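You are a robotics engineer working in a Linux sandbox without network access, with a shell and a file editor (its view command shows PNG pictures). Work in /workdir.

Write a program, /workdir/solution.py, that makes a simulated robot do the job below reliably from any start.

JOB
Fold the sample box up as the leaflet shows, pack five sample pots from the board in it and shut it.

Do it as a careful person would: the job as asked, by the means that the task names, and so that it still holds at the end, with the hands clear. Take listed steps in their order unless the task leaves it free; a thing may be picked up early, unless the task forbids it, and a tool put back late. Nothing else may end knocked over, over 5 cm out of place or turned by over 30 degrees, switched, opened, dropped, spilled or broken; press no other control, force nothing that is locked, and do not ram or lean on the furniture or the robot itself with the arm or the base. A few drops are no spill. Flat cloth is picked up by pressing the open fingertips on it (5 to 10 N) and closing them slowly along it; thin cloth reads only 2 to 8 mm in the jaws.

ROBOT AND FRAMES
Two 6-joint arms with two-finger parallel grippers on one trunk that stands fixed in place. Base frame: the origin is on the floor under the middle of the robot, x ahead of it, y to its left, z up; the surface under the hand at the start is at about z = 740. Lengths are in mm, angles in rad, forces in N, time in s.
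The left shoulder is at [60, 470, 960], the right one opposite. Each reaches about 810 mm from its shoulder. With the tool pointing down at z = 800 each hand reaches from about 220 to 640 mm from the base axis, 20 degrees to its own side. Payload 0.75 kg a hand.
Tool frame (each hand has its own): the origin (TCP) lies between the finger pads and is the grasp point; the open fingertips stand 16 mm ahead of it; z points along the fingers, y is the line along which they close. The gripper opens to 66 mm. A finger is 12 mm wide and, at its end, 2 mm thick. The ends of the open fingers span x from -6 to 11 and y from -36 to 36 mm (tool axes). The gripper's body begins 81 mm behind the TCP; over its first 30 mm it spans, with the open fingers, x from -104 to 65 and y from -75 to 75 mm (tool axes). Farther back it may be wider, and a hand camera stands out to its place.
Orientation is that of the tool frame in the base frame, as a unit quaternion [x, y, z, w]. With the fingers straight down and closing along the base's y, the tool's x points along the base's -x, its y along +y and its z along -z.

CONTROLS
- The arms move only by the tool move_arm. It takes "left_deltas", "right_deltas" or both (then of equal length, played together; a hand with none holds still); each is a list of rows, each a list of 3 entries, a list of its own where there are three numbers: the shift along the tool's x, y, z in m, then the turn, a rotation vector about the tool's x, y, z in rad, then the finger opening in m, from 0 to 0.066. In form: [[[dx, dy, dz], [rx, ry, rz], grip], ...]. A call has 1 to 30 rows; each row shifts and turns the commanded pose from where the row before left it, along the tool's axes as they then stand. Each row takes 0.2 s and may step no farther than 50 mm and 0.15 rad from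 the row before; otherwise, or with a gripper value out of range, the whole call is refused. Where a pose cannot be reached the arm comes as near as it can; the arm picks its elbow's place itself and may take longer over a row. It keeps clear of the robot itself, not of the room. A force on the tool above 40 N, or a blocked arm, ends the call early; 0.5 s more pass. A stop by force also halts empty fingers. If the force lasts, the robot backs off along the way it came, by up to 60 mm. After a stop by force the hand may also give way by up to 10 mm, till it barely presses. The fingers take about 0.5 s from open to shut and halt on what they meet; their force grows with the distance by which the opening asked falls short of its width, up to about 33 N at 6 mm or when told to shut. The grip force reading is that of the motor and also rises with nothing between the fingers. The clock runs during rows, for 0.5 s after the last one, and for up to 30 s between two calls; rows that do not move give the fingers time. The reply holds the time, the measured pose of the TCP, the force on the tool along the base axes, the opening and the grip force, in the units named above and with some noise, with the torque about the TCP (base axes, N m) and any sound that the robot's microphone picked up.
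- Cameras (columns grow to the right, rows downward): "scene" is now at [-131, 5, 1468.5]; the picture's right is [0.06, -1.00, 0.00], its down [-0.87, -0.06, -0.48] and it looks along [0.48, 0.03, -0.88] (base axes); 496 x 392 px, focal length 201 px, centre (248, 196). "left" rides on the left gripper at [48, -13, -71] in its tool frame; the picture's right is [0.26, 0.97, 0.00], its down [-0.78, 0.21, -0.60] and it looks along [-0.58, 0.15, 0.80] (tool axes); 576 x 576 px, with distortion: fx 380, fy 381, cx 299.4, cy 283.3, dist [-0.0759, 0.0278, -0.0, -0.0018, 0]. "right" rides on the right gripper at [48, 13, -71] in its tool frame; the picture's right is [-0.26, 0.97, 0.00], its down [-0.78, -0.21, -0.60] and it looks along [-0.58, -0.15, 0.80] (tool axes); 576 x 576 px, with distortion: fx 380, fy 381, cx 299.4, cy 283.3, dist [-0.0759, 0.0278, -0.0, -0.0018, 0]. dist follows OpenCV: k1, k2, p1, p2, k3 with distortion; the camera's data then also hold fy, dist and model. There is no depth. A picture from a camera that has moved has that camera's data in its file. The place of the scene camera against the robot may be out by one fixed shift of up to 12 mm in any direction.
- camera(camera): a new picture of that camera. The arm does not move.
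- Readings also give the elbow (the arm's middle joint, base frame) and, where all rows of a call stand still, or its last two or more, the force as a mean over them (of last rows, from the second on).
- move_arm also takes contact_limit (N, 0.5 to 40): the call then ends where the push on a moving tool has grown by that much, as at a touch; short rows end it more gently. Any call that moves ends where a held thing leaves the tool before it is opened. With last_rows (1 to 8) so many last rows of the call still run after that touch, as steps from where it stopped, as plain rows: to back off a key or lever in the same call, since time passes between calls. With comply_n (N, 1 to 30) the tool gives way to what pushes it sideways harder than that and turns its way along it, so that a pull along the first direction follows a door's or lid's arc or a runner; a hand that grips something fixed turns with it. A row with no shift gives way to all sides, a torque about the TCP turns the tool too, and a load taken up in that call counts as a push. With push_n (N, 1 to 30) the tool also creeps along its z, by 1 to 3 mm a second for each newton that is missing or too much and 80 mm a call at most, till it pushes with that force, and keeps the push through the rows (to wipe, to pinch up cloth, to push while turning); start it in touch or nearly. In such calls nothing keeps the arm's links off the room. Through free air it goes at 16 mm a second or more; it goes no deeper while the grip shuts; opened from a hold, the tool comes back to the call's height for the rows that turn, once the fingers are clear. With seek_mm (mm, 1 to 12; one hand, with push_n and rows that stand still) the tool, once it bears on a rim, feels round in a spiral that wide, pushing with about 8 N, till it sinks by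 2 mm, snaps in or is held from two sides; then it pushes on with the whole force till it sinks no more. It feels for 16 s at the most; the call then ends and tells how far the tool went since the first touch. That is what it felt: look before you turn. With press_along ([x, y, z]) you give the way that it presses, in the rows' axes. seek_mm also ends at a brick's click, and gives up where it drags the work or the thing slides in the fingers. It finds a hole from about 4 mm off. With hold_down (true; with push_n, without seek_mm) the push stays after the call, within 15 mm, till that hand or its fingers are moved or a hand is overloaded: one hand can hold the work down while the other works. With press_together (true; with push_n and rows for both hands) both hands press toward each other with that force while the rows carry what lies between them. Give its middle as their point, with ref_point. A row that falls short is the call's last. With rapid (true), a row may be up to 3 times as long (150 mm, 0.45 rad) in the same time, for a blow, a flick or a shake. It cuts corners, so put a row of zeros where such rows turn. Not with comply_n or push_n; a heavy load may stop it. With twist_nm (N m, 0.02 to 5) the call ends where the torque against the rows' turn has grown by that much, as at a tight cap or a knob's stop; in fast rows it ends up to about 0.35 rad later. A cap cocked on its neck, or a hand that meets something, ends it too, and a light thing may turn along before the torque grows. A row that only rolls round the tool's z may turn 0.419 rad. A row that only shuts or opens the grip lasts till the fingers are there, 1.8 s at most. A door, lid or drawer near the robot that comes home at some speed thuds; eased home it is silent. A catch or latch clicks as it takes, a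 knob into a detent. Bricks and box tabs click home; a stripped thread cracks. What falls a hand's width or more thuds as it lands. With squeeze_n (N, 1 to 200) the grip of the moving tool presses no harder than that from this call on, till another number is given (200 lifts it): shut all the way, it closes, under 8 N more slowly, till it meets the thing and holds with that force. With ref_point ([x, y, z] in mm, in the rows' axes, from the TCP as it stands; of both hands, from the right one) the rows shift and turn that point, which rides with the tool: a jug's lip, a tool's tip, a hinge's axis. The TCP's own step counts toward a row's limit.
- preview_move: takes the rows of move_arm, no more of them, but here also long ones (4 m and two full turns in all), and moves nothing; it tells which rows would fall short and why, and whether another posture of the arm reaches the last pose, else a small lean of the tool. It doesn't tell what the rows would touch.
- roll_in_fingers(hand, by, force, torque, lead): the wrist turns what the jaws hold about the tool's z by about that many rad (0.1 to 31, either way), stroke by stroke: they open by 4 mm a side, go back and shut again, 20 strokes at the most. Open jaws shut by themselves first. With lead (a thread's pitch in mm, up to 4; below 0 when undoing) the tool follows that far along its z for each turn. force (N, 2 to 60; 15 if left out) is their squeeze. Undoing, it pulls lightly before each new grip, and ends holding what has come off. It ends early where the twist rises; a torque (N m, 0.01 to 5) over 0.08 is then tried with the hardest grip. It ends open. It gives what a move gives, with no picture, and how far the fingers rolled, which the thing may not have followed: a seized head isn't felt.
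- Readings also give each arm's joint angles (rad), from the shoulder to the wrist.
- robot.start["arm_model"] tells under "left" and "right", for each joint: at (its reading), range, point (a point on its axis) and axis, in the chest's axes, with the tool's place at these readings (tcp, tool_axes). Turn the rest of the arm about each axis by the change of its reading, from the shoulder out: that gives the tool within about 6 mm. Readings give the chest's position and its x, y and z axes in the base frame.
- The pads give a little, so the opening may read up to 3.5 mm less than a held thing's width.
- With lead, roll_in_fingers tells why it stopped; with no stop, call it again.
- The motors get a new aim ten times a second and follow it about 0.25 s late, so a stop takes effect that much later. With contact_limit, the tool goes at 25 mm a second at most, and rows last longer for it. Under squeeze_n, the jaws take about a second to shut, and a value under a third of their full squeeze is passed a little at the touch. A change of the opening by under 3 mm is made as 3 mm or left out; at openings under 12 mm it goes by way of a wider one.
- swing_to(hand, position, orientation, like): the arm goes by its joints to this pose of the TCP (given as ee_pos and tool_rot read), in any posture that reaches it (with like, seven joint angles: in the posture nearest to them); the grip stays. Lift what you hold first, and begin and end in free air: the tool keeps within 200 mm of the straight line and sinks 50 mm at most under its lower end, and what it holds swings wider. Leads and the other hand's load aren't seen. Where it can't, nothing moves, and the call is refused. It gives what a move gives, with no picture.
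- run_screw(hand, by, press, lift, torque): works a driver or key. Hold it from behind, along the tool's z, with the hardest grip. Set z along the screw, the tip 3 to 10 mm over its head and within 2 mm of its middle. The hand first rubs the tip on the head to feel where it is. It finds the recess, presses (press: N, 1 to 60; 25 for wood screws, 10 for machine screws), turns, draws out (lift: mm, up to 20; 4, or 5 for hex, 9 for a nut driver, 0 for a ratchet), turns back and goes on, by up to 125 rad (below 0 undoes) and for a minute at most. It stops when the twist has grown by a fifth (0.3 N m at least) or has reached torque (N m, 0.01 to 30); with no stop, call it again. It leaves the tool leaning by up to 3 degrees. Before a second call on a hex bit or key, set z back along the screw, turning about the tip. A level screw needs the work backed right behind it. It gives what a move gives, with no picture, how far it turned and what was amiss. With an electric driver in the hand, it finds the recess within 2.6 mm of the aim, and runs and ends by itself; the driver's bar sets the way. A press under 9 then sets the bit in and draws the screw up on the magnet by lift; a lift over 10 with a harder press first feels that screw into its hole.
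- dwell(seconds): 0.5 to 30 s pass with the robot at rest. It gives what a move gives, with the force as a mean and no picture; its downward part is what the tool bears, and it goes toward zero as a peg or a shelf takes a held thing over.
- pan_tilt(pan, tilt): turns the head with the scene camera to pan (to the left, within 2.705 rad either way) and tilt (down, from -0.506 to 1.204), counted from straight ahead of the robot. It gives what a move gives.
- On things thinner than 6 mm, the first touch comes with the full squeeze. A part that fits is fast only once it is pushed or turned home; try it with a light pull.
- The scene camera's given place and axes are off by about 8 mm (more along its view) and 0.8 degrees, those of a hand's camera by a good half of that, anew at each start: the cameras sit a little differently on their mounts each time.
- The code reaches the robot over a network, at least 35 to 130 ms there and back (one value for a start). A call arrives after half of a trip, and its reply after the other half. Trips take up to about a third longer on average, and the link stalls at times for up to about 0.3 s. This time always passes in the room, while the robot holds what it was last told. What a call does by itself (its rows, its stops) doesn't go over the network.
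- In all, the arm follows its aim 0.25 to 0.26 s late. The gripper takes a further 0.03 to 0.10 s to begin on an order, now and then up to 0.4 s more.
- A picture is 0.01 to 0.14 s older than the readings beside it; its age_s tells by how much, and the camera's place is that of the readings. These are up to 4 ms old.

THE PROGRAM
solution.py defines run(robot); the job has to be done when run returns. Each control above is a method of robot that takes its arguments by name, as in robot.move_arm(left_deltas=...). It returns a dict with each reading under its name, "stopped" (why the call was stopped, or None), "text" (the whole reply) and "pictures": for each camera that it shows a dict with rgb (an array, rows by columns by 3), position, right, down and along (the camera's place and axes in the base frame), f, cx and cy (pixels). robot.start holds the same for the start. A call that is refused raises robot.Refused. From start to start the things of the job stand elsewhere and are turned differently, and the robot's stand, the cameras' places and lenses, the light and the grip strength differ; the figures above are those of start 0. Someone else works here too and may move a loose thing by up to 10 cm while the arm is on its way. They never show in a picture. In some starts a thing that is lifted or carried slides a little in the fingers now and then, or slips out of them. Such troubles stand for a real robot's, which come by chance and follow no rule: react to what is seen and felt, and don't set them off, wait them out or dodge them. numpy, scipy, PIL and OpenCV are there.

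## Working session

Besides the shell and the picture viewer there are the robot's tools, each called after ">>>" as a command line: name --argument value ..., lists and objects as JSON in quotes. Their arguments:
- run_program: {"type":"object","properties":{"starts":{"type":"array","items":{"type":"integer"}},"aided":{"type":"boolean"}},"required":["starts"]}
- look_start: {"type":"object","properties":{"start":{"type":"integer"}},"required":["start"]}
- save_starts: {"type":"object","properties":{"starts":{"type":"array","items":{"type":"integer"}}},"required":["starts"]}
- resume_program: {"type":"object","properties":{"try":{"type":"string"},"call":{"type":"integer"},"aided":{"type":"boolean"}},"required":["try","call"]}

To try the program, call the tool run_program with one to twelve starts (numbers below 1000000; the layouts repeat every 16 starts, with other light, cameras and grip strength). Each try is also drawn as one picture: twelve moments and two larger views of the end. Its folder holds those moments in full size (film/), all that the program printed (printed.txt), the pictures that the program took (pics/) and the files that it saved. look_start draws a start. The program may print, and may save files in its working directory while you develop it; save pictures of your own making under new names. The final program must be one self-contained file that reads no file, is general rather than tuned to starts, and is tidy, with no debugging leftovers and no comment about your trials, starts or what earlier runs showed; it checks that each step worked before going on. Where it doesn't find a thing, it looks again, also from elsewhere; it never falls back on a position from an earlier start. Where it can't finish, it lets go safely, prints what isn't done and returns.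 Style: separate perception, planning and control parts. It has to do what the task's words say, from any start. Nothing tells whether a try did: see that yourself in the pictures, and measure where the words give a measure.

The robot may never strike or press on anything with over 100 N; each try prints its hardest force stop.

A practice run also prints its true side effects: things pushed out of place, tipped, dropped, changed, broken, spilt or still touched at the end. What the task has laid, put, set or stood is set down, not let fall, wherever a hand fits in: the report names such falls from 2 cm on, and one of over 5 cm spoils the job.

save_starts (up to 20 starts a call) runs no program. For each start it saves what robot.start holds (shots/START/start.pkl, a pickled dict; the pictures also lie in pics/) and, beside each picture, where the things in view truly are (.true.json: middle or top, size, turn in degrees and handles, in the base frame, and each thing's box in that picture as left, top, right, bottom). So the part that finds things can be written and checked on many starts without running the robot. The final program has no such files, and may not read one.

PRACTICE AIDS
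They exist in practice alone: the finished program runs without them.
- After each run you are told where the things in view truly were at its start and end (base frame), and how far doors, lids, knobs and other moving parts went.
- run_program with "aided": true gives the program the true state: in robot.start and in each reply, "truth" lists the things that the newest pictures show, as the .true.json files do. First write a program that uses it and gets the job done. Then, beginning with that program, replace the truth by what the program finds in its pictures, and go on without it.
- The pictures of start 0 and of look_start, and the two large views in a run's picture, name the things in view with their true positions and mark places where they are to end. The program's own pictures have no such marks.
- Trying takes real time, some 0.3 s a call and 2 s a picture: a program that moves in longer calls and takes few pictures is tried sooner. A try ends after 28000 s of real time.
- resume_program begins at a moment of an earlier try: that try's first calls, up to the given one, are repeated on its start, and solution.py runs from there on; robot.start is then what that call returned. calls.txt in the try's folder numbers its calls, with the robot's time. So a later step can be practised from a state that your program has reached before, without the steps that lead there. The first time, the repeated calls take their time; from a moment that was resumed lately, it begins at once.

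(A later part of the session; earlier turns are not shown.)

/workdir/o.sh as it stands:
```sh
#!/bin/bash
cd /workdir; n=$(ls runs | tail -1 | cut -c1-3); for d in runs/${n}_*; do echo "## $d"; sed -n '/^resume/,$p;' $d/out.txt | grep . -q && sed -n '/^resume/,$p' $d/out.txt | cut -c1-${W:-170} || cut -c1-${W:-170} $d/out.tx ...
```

>>> run_program --starts '[1,4,7,9,12]' --aided true

```text
start 1: the program ran to its end; ended at 184 s after 80 calls; force stops 0; side effects: none; picture: runs/088_start1/film.png
truly, at the start (base frame, mm): sample box middle [315.0, 136.0, 741.0], turned -98.0 degrees; sample pot middle [314.0, -292.0, 761.0], turned -177.0 degrees; sample box inside top [316.0, 135.0, 743.0], turned -98.0 degrees; sample pot middle [412.0, -152.0, 761.0], turned 115.0 degrees; sample pot middle [322.0, -141.0, 761.0], turned 132.0 degrees; sample pot middle [363.0, -222.0, 761.0], turned 149.0 degrees; sample pot middle [273.0, -211.0, 761.0], turned 166.0 degrees; sample box right side middle [297.0, 11.0, 741.0], turned to 0.0 degrees (shut 90.0, open 0.0); sample box right back ear middle [395.0, -3.0, 741.0], turned to 0.0 degrees (shut 90.0, open 0.0); sample box back wall middle [413.0, 122.0, 741.0], turned to -0.0 degrees (shut 90.0, open 0.0); sample box right lid wing middle [492.0, -6.0, 741.0], turned to 0.0 degrees (shut 90.0, open 0.0); sample box lid middle [505.0, 109.0, 741.0], turned to 0.0 degrees (shut 90.0, open 0.0); sample box front wall middle [217.0, 149.0, 741.0], turned to -0.0 degrees (shut 90.0, open 0.0); board middle [330.0, -199.0, 744.0], turned 145.0 degrees; sample box left side middle [332.0, 260.0, 741.0], turned to 0.0 degrees (shut 90.0, open 0.0); sample box left back ear middle [429.0,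 247.0, 741.0], turned to 0.0 degrees (shut 90.0, open 0.0)
truly, at the end (base frame, mm): sample box middle [318.0, 110.0, 742.0], turned -98.0 degrees; sample pot middle [314.0, -292.0, 761.0], turned -177.0 degrees; sample box inside top [319.0, 110.0, 743.0], turned -98.0 degrees; sample pot middle [412.0, -152.0, 761.0], turned 115.0 degrees; sample pot middle [322.0, -141.0, 761.0], turned 132.0 degrees; sample pot middle [363.0, -222.0, 761.0], turned 149.0 degrees; sample pot middle [273.0, -211.0, 761.0], turned 166.0 degrees; sample box front wall middle [220.0, 123.0, 742.0], turned to 0.0 degrees (shut 90.0, open 0.0); sample box wall top middle [192.0, 127.0, 742.0], turned to -0.0 degrees (shut 90.0, open 0.0); sample box right front ear middle [202.0, -1.0, 742.0], turned to 0.0 degrees (shut 90.0, open 0.0); sample box right side middle [301.0, -15.0, 742.0], turned to 0.0 degrees (shut 90.0, open 0.0); sample box inner wall middle [165.0, 131.0, 742.0], turned to -0.0 degrees (shut 90.0, open 0.0); sample box back wall middle [416.0, 97.0, 742.0], turned to 0.0 degrees (shut 90.0, open 0.0); sample box left front ear middle [235.0, 248.0, 742.0], turned to 0.1 degrees (shut 90.0, open 0.0); sample box right back ear middle [399.0, -27.0, 742.0], turned to 0.0 degrees (shut 90.0, open 0.0); sample box left side middle [334.0, 235.0, 742.0], turned to 0.2 degrees (shut 90.0, open 0.0)
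truly, parts that move: sample box right side turns from 90 (shut) to 0 (open) degrees: 0 at the start, 0 to 0 on the way, 0 at the end; sample box right back ear turns from 90 (shut) to 0 (open) degrees: 0 at the start, 0 to 0 on the way, 0 at the end; sample box back wall turns from 90 (shut) to 0 (open) degrees: -0 at the start, -0 to -0 on the way, 0 at the end; sample box right lid wing turns from 90 (shut) to 0 (open) degrees: 0 at the start, 0 to 0 on the way, 0 at the end; sample box lid turns from 90 (shut) to 0 (open) degrees: 0 at the start, 0 to 0 on the way, -0 at the end; sample box front wall turns from 90 (shut) to 0 (open) degrees: -0 at the start, -0 to -0 on the way, 0 at the end; sample box left side turns from 90 (shut) to 0 (open) degrees: 0 at the start, 0 to 10 on the way, 0.2 at the end; sample box left back ear turns from 90 (shut) to 0 (open) degrees: 0 at the start, 0 to 0.1 on the way, 0.1 at the end

start 4: the program ran to its end; ended at 115 s after 50 calls; force stops 1, the hardest at 45 N; side effects: sample box lid is still touched; picture: runs/088_start4/film.png
truly, at the start (base frame, mm): sample box middle [350.0, 170.0, 741.0], turned -4.0 degrees; sample pot middle [398.0, -191.0, 761.0], turned 113.0 degrees; sample box inside top [350.0, 171.0, 743.0], turned -4.0 degrees; sample pot middle [347.0, -258.0, 761.0], turned 147.0 degrees; sample pot middle [295.0, -326.0, 761.0], turned -179.0 degrees; sample pot middle [257.0, -244.0, 761.0], turned 164.0 degrees; sample pot middle [309.0, -176.0, 761.0], turned 130.0 degrees; sample box inner wall middle [339.0, 16.0, 741.0], turned to -0.0 degrees (shut 90.0, open 0.0); sample box wall top middle [341.0, 43.0, 741.0], turned to -0.0 degrees (shut 90.0, open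 0.0); sample box front wall middle [343.0, 71.0, 741.0], turned to -0.0 degrees (shut 90.0, open 0.0); sample box right front ear middle [468.0, 61.0, 741.0], turned to -0.0 degrees (shut 90.0, open 0.0); sample box left front ear middle [217.0, 80.0, 741.0], turned to -0.0 degrees (shut 90.0, open 0.0); sample box right side middle [476.0, 160.0, 741.0], turned to 0.0 degrees (shut 90.0, open 0.0); board middle [315.0, -234.0, 744.0], turned 143.0 degrees; sample box left side middle [224.0, 179.0, 741.0], turned to 0.0 degrees (shut 90.0, open 0.0); sample box back wall middle [358.0, 268.0, 741.0], turned to -0.0 degrees (shut 90.0, open 0.0)
truly, at the end (base frame, mm): sample box middle [350.0, 170.0, 742.0], turned -4.0 degrees; sample pot middle [398.0, -191.0, 761.0], turned 113.0 degrees; sample box inside top [350.0, 171.0, 743.0], turned -4.0 degrees; sample pot middle [347.0, -258.0, 761.0], turned 147.0 degrees; sample pot middle [295.0, -326.0, 761.0], turned -179.0 degrees; sample pot middle [257.0, -244.0, 761.0], turned 164.0 degrees; sample pot middle [309.0, -176.0, 761.0], turned 130.0 degrees; sample box lid flap middle [372.0, 450.0, 742.0], turned to 0.1 degrees (shut 90.0, open 0.0); sample box lid middle [365.0, 361.0, 741.0], turned to -0.0 degrees (shut 90.0, open 0.0); sample box right lid wing middle [480.0, 356.0, 742.0], turned to 0.1 degrees (shut 90.0, open 0.0); sample box left lid wing middle [250.0, 373.0, 742.0], turned to 0.1 degrees (shut 90.0, open 0.0); sample box back wall middle [358.0, 268.0, 742.0], turned to -0.0 degrees (shut 90.0, open 0.0); sample box right back ear middle [483.0, 258.0, 742.0], turned to 0.0 degrees (shut 90.0, open 0.0); sample box left back ear middle [232.0, 277.0, 742.0], turned to 0.0 degrees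 (shut 90.0, open 0.0); box leaflet middle [641.0, 516.0, 873.0], turned -80.0 degrees; sample box right side middle [476.0, 160.0, 742.0], turned to -0.0 degrees (shut 90.0, open 0.0)
truly, parts that move: sample box inner wall turns from 90 (shut) to 0 (open) degrees: -0 at the start, -0 to -0 on the way, -0 at the end; sample box wall top turns from 90 (shut) to 0 (open) degrees: -0 at the start, -0 to -0 on the way, -0 at the end; sample box front wall turns from 90 (shut) to 0 (open) degrees: -0 at the start, -0 to -0 on the way, -0 at the end; sample box right front ear turns from 90 (shut) to 0 (open) degrees: -0 at the start, -0 to -0 on the way, -0 at the end; sample box left front ear turns from 90 (shut) to 0 (open) degrees: -0 at the start, -0 to -0 on the way, -0 at the end; sample box right side turns from 90 (shut) to 0 (open) degrees: 0 at the start, 0 to 0 on the way, -0 at the end; sample box left side turns from 90 (shut) to 0 (open) degrees: 0 at the start, 0 to 0 on the way, -0 at the end; sample box back wall turns from 90 (shut) to 0 (open) degrees: -0 at the start, -0 to -0 on the way, -0 at the end
Traceback (most recent call last): | File "solution.py", line 2627, in run | File "solution.py", line 1936, in move | <run_path>.Trouble: the left hand was stopped: stopped in row 1 (left hand): the force on the tool passed its limit at 45 N (the readings are from after the stop); the commanded pose is now the measured one

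start 7: the program ran to its end; ended at 108 s after 50 calls; force stops 1, the hardest at 45 N; side effects: sample box is still touched; picture: runs/088_start7/film.png
truly, at the start (base frame, mm): sample box middle [404.0, 277.0, 741.0], turned -96.0 degrees; sample pot middle [378.0, 3.0, 761.0], turned -148.0 degrees; sample box inside top [405.0, 277.0, 743.0], turned -96.0 degrees; sample pot middle [453.0, -127.0, 761.0], turned -97.0 degrees; sample pot middle [453.0, -37.0, 761.0], turned -114.0 degrees; sample pot middle [528.0, -77.0, 761.0], turned -80.0 degrees; sample pot middle [378.0, -87.0, 761.0], turned -131.0 degrees; sample box front wall middle [305.0, 288.0, 741.0], turned to -0.0 degrees (shut 90.0, open 0.0); sample box wall top middle [278.0, 291.0, 741.0], turned to -0.0 degrees (shut 90.0, open 0.0); sample box right side middle [389.0, 151.0, 741.0], turned to 0.0 degrees (shut 90.0, open 0.0); sample box inner wall middle [251.0, 294.0, 741.0], turned to -0.0 degrees (shut 90.0, open 0.0); sample box right front ear middle [290.0, 163.0, 741.0], turned to -0.0 degrees (shut 90.0, open 0.0); sample box back wall middle [502.0, 266.0, 741.0], turned to -0.0 degrees (shut 90.0, open 0.0); sample box left side middle [418.0, 402.0, 741.0], turned to 0.0 degrees (shut 90.0, open 0.0); sample box left front ear middle [318.0, 413.0, 741.0], turned to -0.0 degrees (shut 90.0, open 0.0); sample box right back ear middle [487.0, 140.0, 741.0], turned to 0.0 degrees (shut 90.0, open 0.0)
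truly, at the end (base frame, mm): sample box middle [404.0, 277.0, 741.0], turned -97.0 degrees; sample pot middle [378.0, 3.0, 761.0], turned -148.0 degrees; sample box inside top [406.0, 276.0, 743.0], turned -97.0 degrees; sample pot middle [453.0, -127.0, 761.0], turned -97.0 degrees; sample pot middle [453.0, -37.0, 761.0], turned -114.0 degrees; sample pot middle [528.0, -77.0, 761.0], turned -80.0 degrees; sample pot middle [378.0, -87.0, 761.0], turned -131.0 degrees; sample box left side middle [418.0, 402.0, 742.0], turned to 0.0 degrees (shut 90.0, open 0.0); sample box left front ear middle [319.0, 413.0, 742.0], turned to 0.0 degrees (shut 90.0, open 0.0); sample box left back ear middle [516.0, 391.0, 742.0], turned to 0.0 degrees (shut 90.0, open 0.0); sample box front wall middle [306.0, 288.0, 742.0], turned to 0.0 degrees (shut 90.0, open 0.0); sample box back wall middle [502.0, 265.0, 741.0], turned to 0.0 degrees (shut 90.0, open 0.0); sample box wall top middle [278.0, 291.0, 742.0], turned to -0.0 degrees (shut 90.0, open 0.0); sample box left lid wing middle [611.0, 369.0, 742.0], turned to 0.0 degrees (shut 90.0, open 0.0); sample box inner wall middle [251.0, 294.0, 742.0], turned to -0.0 degrees (shut 90.0, open 0.0); sample box lid middle [595.0, 255.0, 742.0], turned to -0.0 degrees (shut 90.0, open 0.0)
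truly, parts that move: sample box front wall turns from 90 (shut) to 0 (open) degrees: -0 at the start, -0 to -0 on the way, 0 at the end; sample box wall top turns from 90 (shut) to 0 (open) degrees: -0 at the start, -0 to -0 on the way, -0 at the end; sample box right side turns from 90 (shut) to 0 (open) degrees: 0 at the start, 0 to 0 on the way, 0 at the end; sample box inner wall turns from 90 (shut) to 0 (open) degrees: -0 at the start, -0 to -0 on the way, -0 at the end; sample box right front ear turns from 90 (shut) to 0 (open) degrees: -0 at the start, -0 to -0 on the way, -0 at the end; sample box back wall turns from 90 (shut) to 0 (open) degrees: -0 at the start, -0 to -0 on the way, 0 at the end; sample box left side turns from 90 (shut) to 0 (open) degrees: 0 at the start, 0 to 0 on the way, 0 at the end; sample box left front ear turns from 90 (shut) to 0 (open) degrees: -0 at the start, -0 to -0 on the way, 0 at the end
Traceback (most recent call last): | File "solution.py", line 2627, in run | File "solution.py", line 1936, in move | <run_path>.Trouble: the left hand was stopped: stopped in row 1 (left hand): the force on the tool passed its limit at 45 N (the readings are from after the stop); the commanded pose is now the measured one

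start 9: the program ran to its end; ended at 170 s after 69 calls; force stops 1, the hardest at 40 N; side effects: none; picture: runs/088_start9/film.png
truly, at the start (base frame, mm): sample box middle [344.0, 172.0, 741.0], turned -68.0 degrees; sample pot middle [455.0, -207.0, 761.0], turned -122.0 degrees; sample box inside top [346.0, 172.0, 743.0], turned -68.0 degrees; sample pot middle [426.0, -127.0, 761.0], turned -156.0 degrees; sample pot middle [397.0, -47.0, 761.0], turned 170.0 degrees; sample pot middle [336.0, -115.0, 761.0], turned -173.0 degrees; sample pot middle [365.0, -194.0, 761.0], turned -139.0 degrees; sample box right side middle [391.0, 55.0, 741.0], turned to 0.0 degrees (shut 90.0, open 0.0); sample box front wall middle [253.0, 135.0, 741.0], turned to -0.0 degrees (shut 90.0, open 0.0); sample box right front ear middle [298.0, 18.0, 741.0], turned to -0.0 degrees (shut 90.0, open 0.0); sample box wall top middle [227.0, 125.0, 741.0], turned to -0.0 degrees (shut 90.0, open 0.0); sample box inner wall middle [201.0, 115.0, 741.0], turned to -0.0 degrees (shut 90.0, open 0.0); sample box back wall middle [436.0, 208.0, 741.0], turned to -0.0 degrees (shut 90.0, open 0.0); sample box right back ear middle [482.0, 91.0, 741.0], turned to 0.0 degrees (shut 90.0, open 0.0); sample box left side middle [298.0, 289.0, 741.0], turned to 0.0 degrees (shut 90.0, open 0.0); sample box left front ear middle [205.0, 252.0, 741.0], turned to -0.0 degrees (shut 90.0, open 0.0)
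truly, at the end (base frame, mm): sample box middle [355.0, 152.0, 742.0], turned -73.0 degrees; sample pot middle [455.0, -207.0, 761.0], turned -122.0 degrees; sample box inside top [356.0, 152.0, 743.0], turned -73.0 degrees; sample pot middle [426.0, -127.0, 761.0], turned -156.0 degrees; sample pot middle [397.0, -47.0, 761.0], turned 170.0 degrees; sample pot middle [336.0, -115.0, 761.0], turned -173.0 degrees; sample pot middle [365.0, -194.0, 761.0], turned -139.0 degrees; sample box left lid wing middle [507.0, 320.0, 742.0], turned to 0.3 degrees (shut 90.0, open 0.0); sample box left back ear middle [411.0, 301.0, 742.0], turned to 0.0 degrees (shut 90.0, open 0.0); sample box lid middle [538.0, 209.0, 742.0], turned to -0.0 degrees (shut 90.0, open 0.0); sample box back wall middle [449.0, 181.0, 742.0], turned to -0.0 degrees (shut 90.0, open 0.0); sample box lid flap middle [623.0, 235.0, 742.0], turned to 0.1 degrees (shut 90.0, open 0.0); sample box left side middle [317.0, 272.0, 742.0], turned to 0.0 degrees (shut 90.0, open 0.0); sample box right lid wing middle [575.0, 99.0, 742.0], turned to 0.0 degrees (shut 90.0, open 0.0); sample box right back ear middle [486.0, 61.0, 742.0], turned to 0.0 degrees (shut 90.0, open 0.0); sample box left front ear middle [222.0, 243.0, 742.0], turned to 0.0 degrees (shut 90.0, open 0.0)
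truly, parts that move: sample box right side turns from 90 (shut) to 0 (open) degrees: 0 at the start, 0 to 0 on the way, 0 at the end; sample box front wall turns from 90 (shut) to 0 (open) degrees: -0 at the start, -0 to -0 on the way, -0 at the end; sample box right front ear turns from 90 (shut) to 0 (open) degrees: -0 at the start, -0 to -0 on the way, -0 at the end; sample box wall top turns from 90 (shut) to 0 (open) degrees: -0 at the start, -0 to -0 on the way, -0 at the end; sample box inner wall turns from 90 (shut) to 0 (open) degrees: -0 at the start, -0 to -0 on the way, -0 at the end; sample box back wall turns from 90 (shut) to 0 (open) degrees: -0 at the start, -0.1 to -0 on the way, -0 at the end; sample box right back ear turns from 90 (shut) to 0 (open) degrees: 0 at the start, 0 to 0 on the way, 0 at the end; sample box left side turns from 90 (shut) to 0 (open) degrees: 0 at the start, 0 to 0 on the way, 0 at the end
Traceback (most recent call last): | File "solution.py", line 2641, in run | File "solution.py", line 2637, in trial | File "solution.py", line 1936, in move | <run_path>.Trouble: the left hand was stopped: stopped in row 13 (left hand): the force on the tool passed its limit at 40 N (the readings are from after the stop); the commanded pose is now the measured one

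start 12: the program ran to its end; ended at 114 s after 49 calls; force stops 1, the hardest at 46 N; side effects: sample box is still touched; picture: runs/088_start12/film.png
truly, at the start (base frame, mm): sample box middle [336.0, 204.0, 741.0], turned -102.0 degrees; sample pot middle [415.0, -126.0, 761.0], turned 168.0 degrees; sample box inside top [337.0, 203.0, 743.0], turned -102.0 degrees; sample pot middle [552.0, -64.0, 761.0], turned 117.0 degrees; sample pot middle [462.0, -55.0, 761.0], turned 134.0 degrees; sample pot middle [458.0, -205.0, 761.0], turned -175.0 degrees; sample pot middle [505.0, -134.0, 761.0], turned 151.0 degrees; sample box right side middle [310.0, 80.0, 741.0], turned to 0.0 degrees (shut 90.0, open 0.0); sample box right back ear middle [407.0, 61.0, 741.0], turned to 0.0 degrees (shut 90.0, open 0.0); sample box back wall middle [432.0, 184.0, 741.0], turned to -0.0 degrees (shut 90.0, open 0.0); sample box right front ear middle [213.0, 100.0, 741.0], turned to -0.0 degrees (shut 90.0, open 0.0); sample box front wall middle [239.0, 223.0, 741.0], turned to -0.0 degrees (shut 90.0, open 0.0); sample box wall top middle [211.0, 229.0, 741.0], turned to -0.0 degrees (shut 90.0, open 0.0); sample box inner wall middle [185.0, 234.0, 741.0], turned to -0.0 degrees (shut 90.0, open 0.0); board middle [472.0, -112.0, 744.0], turned 147.0 degrees; sample box right lid wing middle [504.0, 51.0, 741.0], turned to 0.0 degrees (shut 90.0, open 0.0)
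truly, at the end (base frame, mm): sample box middle [336.0, 203.0, 742.0], turned -102.0 degrees; sample pot middle [415.0, -126.0, 761.0], turned 168.0 degrees; sample box inside top [338.0, 203.0, 743.0], turned -102.0 degrees; sample pot middle [552.0, -64.0, 761.0], turned 117.0 degrees; sample pot middle [462.0, -55.0, 761.0], turned 134.0 degrees; sample pot middle [458.0, -205.0, 761.0], turned -175.0 degrees; sample pot middle [505.0, -134.0, 761.0], turned 151.0 degrees; sample box left side middle [361.0, 327.0, 742.0], turned to 0.0 degrees (shut 90.0, open 0.0); sample box left front ear middle [264.0, 347.0, 742.0], turned to 0.0 degrees (shut 90.0, open 0.0); sample box left back ear middle [458.0, 307.0, 742.0], turned to 0.0 degrees (shut 90.0, open 0.0); sample box front wall middle [239.0, 223.0, 742.0], turned to 0.0 degrees (shut 90.0, open 0.0); sample box back wall middle [433.0, 183.0, 741.0], turned to -0.0 degrees (shut 90.0, open 0.0); sample box left lid wing middle [551.0, 277.0, 742.0], turned to 0.0 degrees (shut 90.0, open 0.0); sample box lid middle [524.0, 164.0, 741.0], turned to 0.0 degrees (shut 90.0, open 0.0); sample box right side middle [311.0, 80.0, 742.0], turned to 0.0 degrees (shut 90.0, open 0.0); sample box right front ear middle [213.0, 100.0, 742.0], turned to 0.0 degrees (shut 90.0, open 0.0)
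truly, parts that move: sample box right side turns from 90 (shut) to 0 (open) degrees: 0 at the start, 0 to 0 on the way, 0 at the end; sample box right back ear turns from 90 (shut) to 0 (open) degrees: 0 at the start, 0 to 0 on the way, 0 at the end; sample box back wall turns from 90 (shut) to 0 (open) degrees: -0 at the start, -0 to -0 on the way, -0 at the end; sample box right front ear turns from 90 (shut) to 0 (open) degrees: -0 at the start, -0 to -0 on the way, 0 at the end; sample box front wall turns from 90 (shut) to 0 (open) degrees: -0 at the start, -0 to -0 on the way, 0 at the end; sample box wall top turns from 90 (shut) to 0 (open) degrees: -0 at the start, -0 to -0 on the way, -0 at the end; sample box inner wall turns from 90 (shut) to 0 (open) degrees: -0 at the start, -0 to -0 on the way, -0 at the end; sample box right lid wing turns from 90 (shut) to 0 (open) degrees: 0 at the start, 0 to 0 on the way, 0 at the end
Traceback (most recent call last): | File "solution.py", line 2627, in run | File "solution.py", line 1936, in move | <run_path>.Trouble: the left hand was stopped: stopped in row 1 (left hand): the force on the tool passed its limit at 46 N (the readings are from after the stop); the commanded pose is now the measured one
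```

```bash
cd /workdir; X="fit\|File\|\^\^\|Trace" W=130 ./o.sh; cat tmp/p3a.txt
```

```text
## runs/088_start1
## left side left flip -1 lean -0.0 merit 3
    zo  -0.04  -0.12  -0.34  -0.29   0.69   2.07   3.06
    zi   2.95   1.93   0.68  -0.43  -0.26  -0.31  -0.38
    T   0.77   0.69   0.69  -0.08  -0.74  -0.81  -1.20
    F     24     21     20     20     22     25     36
    bias 0.19
    c  0.6 sq 11 P 20: gap  -1.3  -1.7 ang  8.9 F  26 moved  2.0
    c  1.0 sq 11 P 20: gap  -3.0  -3.4 ang  8.7 F  24 moved  3.0
    c  1.4 sq 11 P 20: gap  -2.4  -8.9 ang  0.8 F  21 moved  3.0
    c  1.8 sq 11 P 20: gap  -3.4  -9.5 ang  1.0 F  20 moved  3.8
    c  0.2 sq 11 P 20: gap  -1.9  -2.1 ang 10.0 F  27 moved  2.0
    c -0.2 sq 11 P 20: gap  -2.4  -2.6 ang  8.5 F  23 moved  2.8
    c -0.6 sq 11 P 20: gap  -2.1  -2.4 ang  8.9 F  25 moved  1.0
    c  1.4 sq 7 P 20: gap  -3.2  -8.1 ang  0.1 F  22 moved  4.0
    c  1.4 sq 16 P 20: gap  -2.4  -3.4 ang  7.7 F  23 moved  2.8
## runs/088_start12
## left side left flip -1 lean -0.0 merit 20
      47 move_arm l [359.4 331.1 758.7] F[-9.  5. 30.] g65.8 1
      48 move_arm l [359.  330.5 759.2] F[-10.   6.  28.] g65.5 1
      49 move_arm l [360.3 329.9 760. ] F[ 2. -0.  1.] g66.0 1
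   STOP 49 move_arm stopped in row 1 (left hand): the force on the tool passed its limit at 46 N (the readings
    rig.move(hand,seat(t));i,o=tips();log.append((t,o[2],i[2]-3,rig.torque(hand)@ax,rig.force(hand)[2]))
    raise Trouble(f'the {hand} hand was stopped: {self.reading["stopped"]}')
<run_path>.Trouble: the left hand was stopped: stopped in row 1 (left hand): the force on the tool passed its limit at 46 N (the r

## runs/088_start4
## lid flap left flip -1 lean -0.0 merit 20
      48 move_arm l [372.6 462.1 758.5] F[-9. -1. 29.] g65.4 1
      49 move_arm l [373.  462.4 758.3] F[-6.  1. 36.] g65.9 1
      50 move_arm l [373.5 461.9 758.8] F[-0.  0.  5.] g65.9 1
   STOP 50 move_arm stopped in row 1 (left hand): the force on the tool passed its limit at 45 N (the readings
    rig.move(hand,seat(t));i,o=tips();log.append((t,o[2],i[2]-3,rig.torque(hand)@ax,rig.force(hand)[2]))
    raise Trouble(f'the {hand} hand was stopped: {self.reading["stopped"]}')
<run_path>.Trouble: the left hand was stopped: stopped in row 1 (left hand): the force on the tool passed its limit at 45 N (the r

## runs/088_start7
## left side left flip -1 lean -0.0 merit 20
      48 move_arm l [416.5 403.3 756.2] F[-12.   2.  31.] g65.9 1
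      49 move_arm l [417.2 402.7 756.8] F[-14.   2.  36.] g65.9 1
      50 move_arm l [417.2 402.3 757.5] F[-0.  0.  2.] g65.9 1
   STOP 50 move_arm stopped in row 1 (left hand): the force on the tool passed its limit at 45 N (the readings
    rig.move(hand,seat(t));i,o=tips();log.append((t,o[2],i[2]-3,rig.torque(hand)@ax,rig.force(hand)[2]))
    raise Trouble(f'the {hand} hand was stopped: {self.reading["stopped"]}')
<run_path>.Trouble: the left hand was stopped: stopped in row 1 (left hand): the force on the tool passed its limit at 45 N (the r

## runs/088_start9
## left lid wing left flip -1 lean -0.0 merit 17
    zo   0.10   0.12   0.12   0.30   1.35   2.29   3.19
    zi   2.79   1.77   0.80  -0.07   0.08   0.03  -0.22
    T   0.97   0.79   0.75  -0.53  -0.71  -0.76  -0.82
    F     26     21     21     21     22     24     26
    bias 0.08
    c  0.6 sq 11 P 20: gap  -3.6  -4.0 ang  8.0 F  24 moved  8.6
    c  1.0 sq 11 P 20: gap  -2.0  -2.4 ang  8.9 F  24 moved  7.4
    c  1.4 sq 11 P 20: gap  -3.3  -3.6 ang  9.4 F  25 moved  7.4
    c  1.8 sq 11 P 20: gap  -3.0  -3.6 ang  7.4 F  24 moved  7.4
    c  0.2 sq 11 P 20: gap  -1.1  -1.4 ang  9.1 F  26 moved  6.5
    c -0.2 sq 11 P 20: gap   8.8  -2.4 ang  7.9 F  24 moved  6.5
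      67 move_arm l [495.6 316.4 760.2] F[-7.  4. 24.] g42.2 9
      68 move_arm l [492.7 327.2 761.1] F[ 5. -2. -2.] g65.9 5
      69 move_arm l [496.8 324.2 758.4] F[ 0. -2.  2.] g65.6 13
   STOP 69 move_arm stopped in row 13 (left hand): the force on the tool passed its limit at 40 N (the reading
    for c in (.6,1.0,1.4,1.8,.2,-.2,-.6): trial(c)
    rig.move(hand,pinch[[0,0]].pushing(0).shifted(4*Z)+pinch[[0,0]]+pinch,squeeze_n=sq);g1=rig.gap(hand)-g0
    raise Trouble(f'the {hand} hand was stopped: {self.reading["stopped"]}')
<run_path>.Trouble: the left hand was stopped: stopped in row 13 (left hand): the force on the tool passed its limit at 40 N (the 

0 ->(289,248,-19)l RSl16 ->(424,338,51)l LSl20 RFEl20 RBEl20 LFEl20 LBEl20 WTl11 LSUl20 RSUl20 ->(394,278,156)l FWl20 LLWr8 ->(319,173,-14)l LFl20 ->(334,143,-4)l RLWl13 BWl19 Ll16 12s
2 LSl20 ->(385,144,-114)l RSl14 LFEl20 LBEl20 RBEl13 ->(445,144,-124)l RFEl20 WTl17 RSUl20 ->(355,174,-149)l LSUl14 FWl13 RLWl10 ->(310,384,-179)l LLWl19 LFl17 ->(325,159,6)lrrl BWl19 Ll19 11s
4 ->(296,230,-4)l RSl16 ->(311,95,-49)lX STUCK 3s
6 ->(400,340,-65)l LSl18 RSl14 RFEl20 RBEl20 LBEl20 LFEl11 ->(445,265,105)l WTl16 LSUl20 RSUl20 FWl20 LLWl13 ->(340,145,5)l LFl17 RLWl16 BWl19 ->(325,175,-15)l Ll14 7s
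8 ->(288,245,-63)l RSl13 ->(408,395,32)l LSl13 RBEl20 LFEl20 RFEl14 LBEl11 WTl12 LSUl20 RSUl20 ->(318,350,172)l FWl17 LLWl12 LFl9 ->(348,140,-3)l RLWl15 BWl14 Ll18 17s
10 ->(296,85,-29)l RSr12 ->(304,81,-44)lX STUCK 6s
12 LSl20 ->(441,249,103)l RSl20 RFEl20 RBEl20 LFEl20 LBEl20 WTl16 LSUl20 RSUl20 FWl19 LLWl13 ->(321,174,-12)l LFl20 ->(321,144,-7)l RLWl12 BWl11 Ll20 10s
14 LSl17 ->(428,230,102)l RSl20 RBEl20 LFEl20 LBEl20 RFEl20 WTl16 LSUl20 RSUl20 FWl20 ->(503,245,47)l LFl16 RLWl9 LLWl8 ->(323,155,-23)l BWl9 Ll13 10s
```

```bash
cd /workdir; for s in 6 3; do echo "#### $s"; grep -v "File\|\^\^\|Trace" runs/086_start$s/out.txt | cut -c1-130 | head -120; done
```

```text
#### 6
   views 5 | 370,232,-65 
   views 9 | 370,232,-65 
   survey 0.8 0.3 | 370,232,-65 
== survey call 37 t 94 370,232,-65 
   station [394.8 354.3 -65.2] | 370,232,-65 
   fit 41 l 0 0.54 [ 0.5 -3.  -1. ] 
   fit 41 l 40 0.50 [-3.7 -4.7 -1. ] 
   fit 49 l 54 0.97 [ 2.8 -4.2  0.2] 
  plan left side left 17 2.75
== before left side call 49 t 121 390,340,-67 
   fit 53 l 0 0.91 [ 3.2 -4.5  0.5] 
   seat -2.5 | 390,340,-67 
   rock 50.8 46.2 40.5 | 390,341,-67 LS:40
   rock 45.8 43.0 36.5 | 391,341,-67 LS:61
   the flap is no 2.1 | 392,339,-66 LS:57
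   the flap has l 2.1 | 395,340,-66 LS:127
   peak | 393,341,-66 LS:146 LFE:-21 LBE:-21
   fit 83 l 54 0.87 [ 1.7 -5.  -0.8] 
== left side call 83 t 204 393,334,-66 LS:86 LFE:-6 LBE:-6
  plan right side left 14 0.0
== before right side call 83 t 204 393,334,-66 
   fit 86 l 0 0.93 [ 3.3 -2.6 -1. ] 
   seat -2.0 | 393,334,-66 
   rock 58.4 39.2 40.5 | 393,332,-66 RS:9
   rock 54.2 45.8 40.5 | 391,337,-67 RS:45
   rock 43.8 42.0 36.5 | 391,339,-67 RS:64
   the flap is no 2.1 | 391,337,-66 RS:58
   the flap has l 2.1 | 390,338,-67 RS:128
   peak | 391,336,-66 RS:143 RFE:-14 RBE:-14
   fit 121 l 54 0.76 [ 2.5 -5.7 -1.2] 
== right side call 121 t 301 387,336,-66 RS:84 RFE:0 RBE:0
  plan right front ear left 20 0.0
== before right front ear call 121 t 301 387,336,-66 
   fit 124 l 0 0.79 [ 1.9 -2.9 -1.2] 
   the ear has no 2.1 | 419,330,-87 RS:89 RFE:35
   the ear has no 2.1 | 435,328,-96 RFE:80
   the ear has no 4.2 | 448,327,-99 RS:77 RFE:123
   fit 143 l 54 0.18 [ -9.9 -20.5   9.8] RFE:+8
   fit 146 s 130.0 0.91 [ 0.6 -5.  -0.5] RFE:+11
   fit 149 l 54 0.82 [ 1.7 -3.9 -0.1] RFE:+15
== right front ear call 149 t 369 453,329,-99 RFE:72
  plan right back ear left 20 0.0
== before right back ear call 149 t 369 453,329,-99 
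   fit 154 l 0 0.58 [ 1.  -3.8 -0.1] RFE:+9
   fit 154 l 40 0.56 [ 1.6 -4.1 -0.5] RFE:+10
   the ear has no 3.1 | 453,326,-99 RS:90 RBE:63
   the ear has no 2.1 | 456,329,-101 RBE:113
   the ear has no 2.1 | 459,329,-101 RS:84 RBE:145
   fit 173 l 54 0.86 [ 1.5 -4.4 -0.6] 
== right back ear call 173 t 442 455,324,-101 RBE:86
  plan left front ear left 20 0.0
== before left front ear call 173 t 442 455,324,-101 
   fit 176 l 0 0.73 [ 3.1 -3.2 -0.5] 
   the ear has no 2.1 | 455,331,-101 LS:87 LFE:53
   the ear has no 2.1 | 458,326,-99 LFE:105
   the ear has no 3.1 | 460,324,-98 LS:79 LFE:141
   fit 195 l 54 0.89 [ 2.2 -5.2 -0.1] 
== left front ear call 195 t 501 466,326,-99 LFE:83
  plan left back ear left 20 0.0
== before left back ear call 195 t 501 466,326,-99 
   fit 199 l 0 0.75 [ 2.8 -5.2  0.3] 
   the ear has no 2.1 | 462,333,-101 LS:89 LBE:51
   the ear has no 2.1 | 463,328,-99 LBE:109
   the ear has no 2.1 | 469,324,-97 LS:85 LBE:149
   fit 218 l 54 0.90 [ 1.  -4.4 -0.3] 
== left back ear call 218 t 564 474,322,-97 LS:79 LBE:88
   station [ 415.   392.6 -212.3] | 474,322,-97 
   fit 221 l 0 0.81 [ 2.  -5.3  0.3] 
   the wall is no 1.8 | 474,323,-97 
   fit 228 l 54 0.89 [ 5.1 -2.9 -0.2] 
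  plan wall top left 14 0.0
== before wall top call 228 t 593 406,395,148 LS:86
   fit 231 l 0 0.83 [ 5.3 -2.4 -0.2] 
   seat -2.0 | 406,395,148 
   rock 58.4 50.0 45.8 | 408,398,148 WT:24 IW:16
   rock 51.8 48.3 40.8 | 406,394,148 WT:21 IW:34
   rock 47.9 45.5 39.0 | 406,394,148 WT:18 IW:45
   rock 45.1 41.3 37.2 | 406,394,148 WT:15 IW:58
   the fingers do 4.9 | 405,395,149 WT:23 IW:67
   hem 1.8 | 404,395,149 WT:32 IW:96
   hem 1.8 | 405,396,150 WT:28 IW:101
   fit 273 l 54 0.79 [ 4.3 -3.9 -1.2] WT:+49 IW:-28
== wall top call 273 t 704 404,396,150 WT:12 IW:58
  plan left side upright left 20 0.0
== before left side upright call 273 t 704 404,396,150 
   fit 276 l 0 0.70 [ 4.6 -5.5 -0.9] WT:+42 IW:-36
   the wall is no 1.8 | 405,395,150 LS:80
   fit 281 l 54 0.88 [ 4.  -3.9  0. ] WT:+38 IW:-39
== left side upright call 281 t 723 403,396,149 LS:86
  plan right side upright left 13 6.666666666666667
== before right side upright call 281 t 723 403,396,149 
   fit 285 l 0 0.85 [ 4.  -3.1 -0.2] WT:+38 IW:-39
   the wall is no 2.1 | 401,397,150 RS:80
   fit 290 l 54 0.80 [ 4.9 -3.1 -1. ] WT:+37 IW:-39
== right side upright call 290 t 745 406,397,150 RS:85
   station | 406,397,150 
   station | 406,397,150 
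    plan, step = self.next_step(self.agenda([*groups, *later]))
    raise Trouble(f'the {agenda[0][0].name} cannot be reached')
<run_path>.Trouble: the front wall cannot be reached

During handling of the above exception, another exception occurred:

    try: j.work();j.stand_clear()
    s.fold(FOLDING,CLOSING)
    self.spent += [plan.way] * touched
AttributeError: 'NoneType' object has no attribute 'way'

#### 3
   views 5 | 341,211,-88 
   views 9 | 341,211,-88 
   survey 0.9 0.4 | 341,211,-88 
== survey call 39 t 107 341,211,-88 
  plan left side left 19 0.0
== before left side call 39 t 107 341,211,-88 
   fit 42 l 0 0.89 [2.8 0.5 0.3] 
   seat -2.5 | 341,211,-88 
   rock 64.0 42.0 40.5 | 341,213,-88 LS:11
   rock 51.4 45.1 40.5 | 340,214,-89 LS:53
   rock 41.3 39.5 36.5 | 341,213,-88 LS:70
   the flap is no 2.1 | 340,214,-88 LS:58
   the flap has l 1.8 | 345,208,-88 LS:126
   peak | 342,212,-88 LS:147 LFE:-26 LBE:-27
   fit 76 l 54 0.94 [ 2.8  0.8 -0.1] LFE:+9 LBE:+9
== left side call 76 t 199 340,208,-88 LS:87 LFE:-9 LBE:-9
  plan right side left 10 2.75
== before right side call 76 t 199 340,208,-88 
   fit 79 l 0 0.94 [ 3.9  1.6 -0.3] LFE:+9 LBE:+9
   seat -1.5 | 340,208,-88 
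   rock 56.3 38.5 40.5 | 340,211,-89 RS:12
   rock 45.8 45.8 40.5 | 340,213,-89 RS:49
   rock 43.4 41.6 36.5 | 340,213,-89 RS:65
   the flap is no 1.8 | 340,210,-88 RS:59
   the flap has l 1.8 | 338,209,-89 RS:128
   peak | 338,207,-88 RS:143 RFE:-14 RBE:-14
   fit 115 l 54 0.91 [ 3.3  1.6 -0.6] LFE:+9 LBE:+9
== right side call 115 t 295 336,208,-88 RS:84 RFE:-1 RBE:-1
  plan right back ear left 16 0.0
== before right back ear call 115 t 295 336,208,-88 
   fit 119 l 0 0.75 [ 3.1  1.5 -0.2] LFE:+9 LBE:+9
   the ear has no 2.4 | 337,206,-89 RS:90 RBE:61
   the ear has no 2.1 | 338,212,-90 RBE:110
   the ear has no 2.8 | 329,209,-86 RS:79 RBE:142
   fit 138 l 54 0.91 [ 2.8  1.6 -0.3] LFE:+9 LBE:+9
== right back ear call 138 t 359 320,204,-87 RS:76 RBE:84
   station [502.8 220.6 -82.3] | 320,204,-87 
   station [502.8 220.6 -82.3] | 320,204,-87 
    plan, step = self.next_step(self.agenda([*groups, *later]))
    raise Trouble(f'the {agenda[0][0].name} cannot be reached')
<run_path>.Trouble: the right front ear cannot be reached

During handling of the above exception, another exception occurred:

    try: j.work();j.stand_clear()
    s.fold(FOLDING,CLOSING)
    self.spent += [plan.way] * touched
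AttributeError: 'NoneType' object has no attribute 'way'
```

```bash
cd /workdir; grep -n "before right lid wing'" -A12 runs/086_start1/out.txt | cut -c1-140; awk '$1>=493 && $1<=522' runs/086_start1/log.txt; ls runs/086_start1/pics | tail -12; awk '$1>=124 && $1<=132' runs/086_start6/log.txt
```

```text
162:== before right lid wing' call 492 t 1258 306,170,1 
163-   fit 495 l 0 0.77 [ 1.  -2.2  0.3] IW:-7
164-   seat -1.5 | 306,170,1 
165-   rock 48.5 36.9 30.8 | 305,166,3 RLW:40
166-   rock 37.6 36.5 27.4 | 304,165,3 RLW:59
167-   the flap is no 0.0 | 297,163,6 RLW:26
168-   TROUBLE the flap is not between the fingers | 297,163,6 
169-   fit 519 l 54 0.65 [-1.3  0.5 -0.5] FW:-9 RLW:-23 LLW:-6
170-   fit 523 l 54 0.69 [-2.  -2.2 -0.3] FW:-6 RLW:-23 LF:-7
171-   fit 526 l 54 0.72 [-3.1 -1.9 -0.3] FW:-6 RLW:-23 LF:-10
172-   found 27.0 | 297,163,6 
173-   station [ 323.9  146.1 -359.3] | 297,163,6 
174-   station [ 323.9  146.1 -359.3] | 297,163,6 
493 move_arm l [429.7 378.5 838. ] F[1. 0. 1.] g65.7 10
494 dwell  0
495 camera  0
496 move_arm l [426.  378.1 770.3] F[ 5. -1. -3.] g65.7 7
497 move_arm l [419.6 378.4 760.2] F[-6.  2.  6.] g65.2 4
498 move_arm l [419.8 378.3 760.3] F[-12.   3.  21.] g64.2 2
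499 move_arm l [419.9 378.3 760.3] F[-11.   3.  21.] g64.0 1
500 move_arm l [419.4 378.1 759.9] F[-4.  1. 18.] g64.6 1
501 move_arm l [419.  378.  759.7] F[-3. -0. 12.] g64.8 1
502 move_arm l [418.8 378.1 759.3] F[-2.  0. 11.] g65.0 1
503 move_arm l [418.7 378.2 759.2] F[-2. -0. 10.] g65.0 1
504 move_arm l [418.7 378.5 758.7] F[-2. -0. 12.] g65.0 1
505 move_arm l [419.  378.3 758.6] F[1. 0. 9.] g65.9 1
506 move_arm l [415.2 377.7 759.4] F[ 6. -0.  6.] g48.5 9
507 move_arm l [398.9 376.5 770. ] F[-1.  2. 21.] g37.0 25
508 dwell  0
509 move_arm l [420.4 376.2 761.1] F[-4.  1.  9.] g64.8 17
510 move_arm l [409.2 376.1 759.2] F[-2.  1. 10.] g37.6 10
511 move_arm l [395.4 374.1 769.4] F[-6.  0. 24.] g36.5 25
512 dwell  0
513 move_arm l [423.  374.8 761.5] F[-4.  1. 10.] g65.9 17
514 move_arm l [425.1 374.7 769. ] F[-3.  0.  1.] g36.3 8
515 move_arm l [417.2 375.3 779.7] F[ 4. -1. -4.] g0.0 10
516 move_arm l [435.5 364.4 862.3] F[ 1. -0. -3.] g18.1 12
517 move_arm l [ 316.2  270.  1021. ] F[ 3. -4.  0.] g65.9 8
518 dwell  0
519 camera  0
520 move_arm l [ 303.7  202.8 1003.8] F[ 3. -3.  2.] g65.9 29
521 move_arm l [ 282.1  166.5 1017.5] F[ 3. -3.  1.] g65.9 17
522 dwell  0
540_left.json
540_left.png
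548_left.json
548_left.png
551_left.json
551_left.png
576_left.json
576_left.png
580_left.json
580_left.png
583_left.json
583_left.png
124 camera  0
125 move_arm l [337.6 218.9 775.6] F[ 1. -0.  2.] g66.1 3
126 move_arm l [336.9 219.  760.6] F[-0.  1.  5.] g65.8 4
127 move_arm l [337.2 218.9 760.2] F[-3.  2. 19.] g66.1 2
128 move_arm l [325.7 245.8 758.6] F[ 2. -3.  5.] g2.1 13
129 dwell  0
130 move_arm l [349.2 227.6 771.5] F[-3.  2.  2.] g66.1 22
131 move_arm l [350.9 226.7 760.7] F[-1.  0.  3.] g66.1 4
132 move_arm l [351.1 227.  760.5] F[-1. -0. 17.] g65.5 2
```

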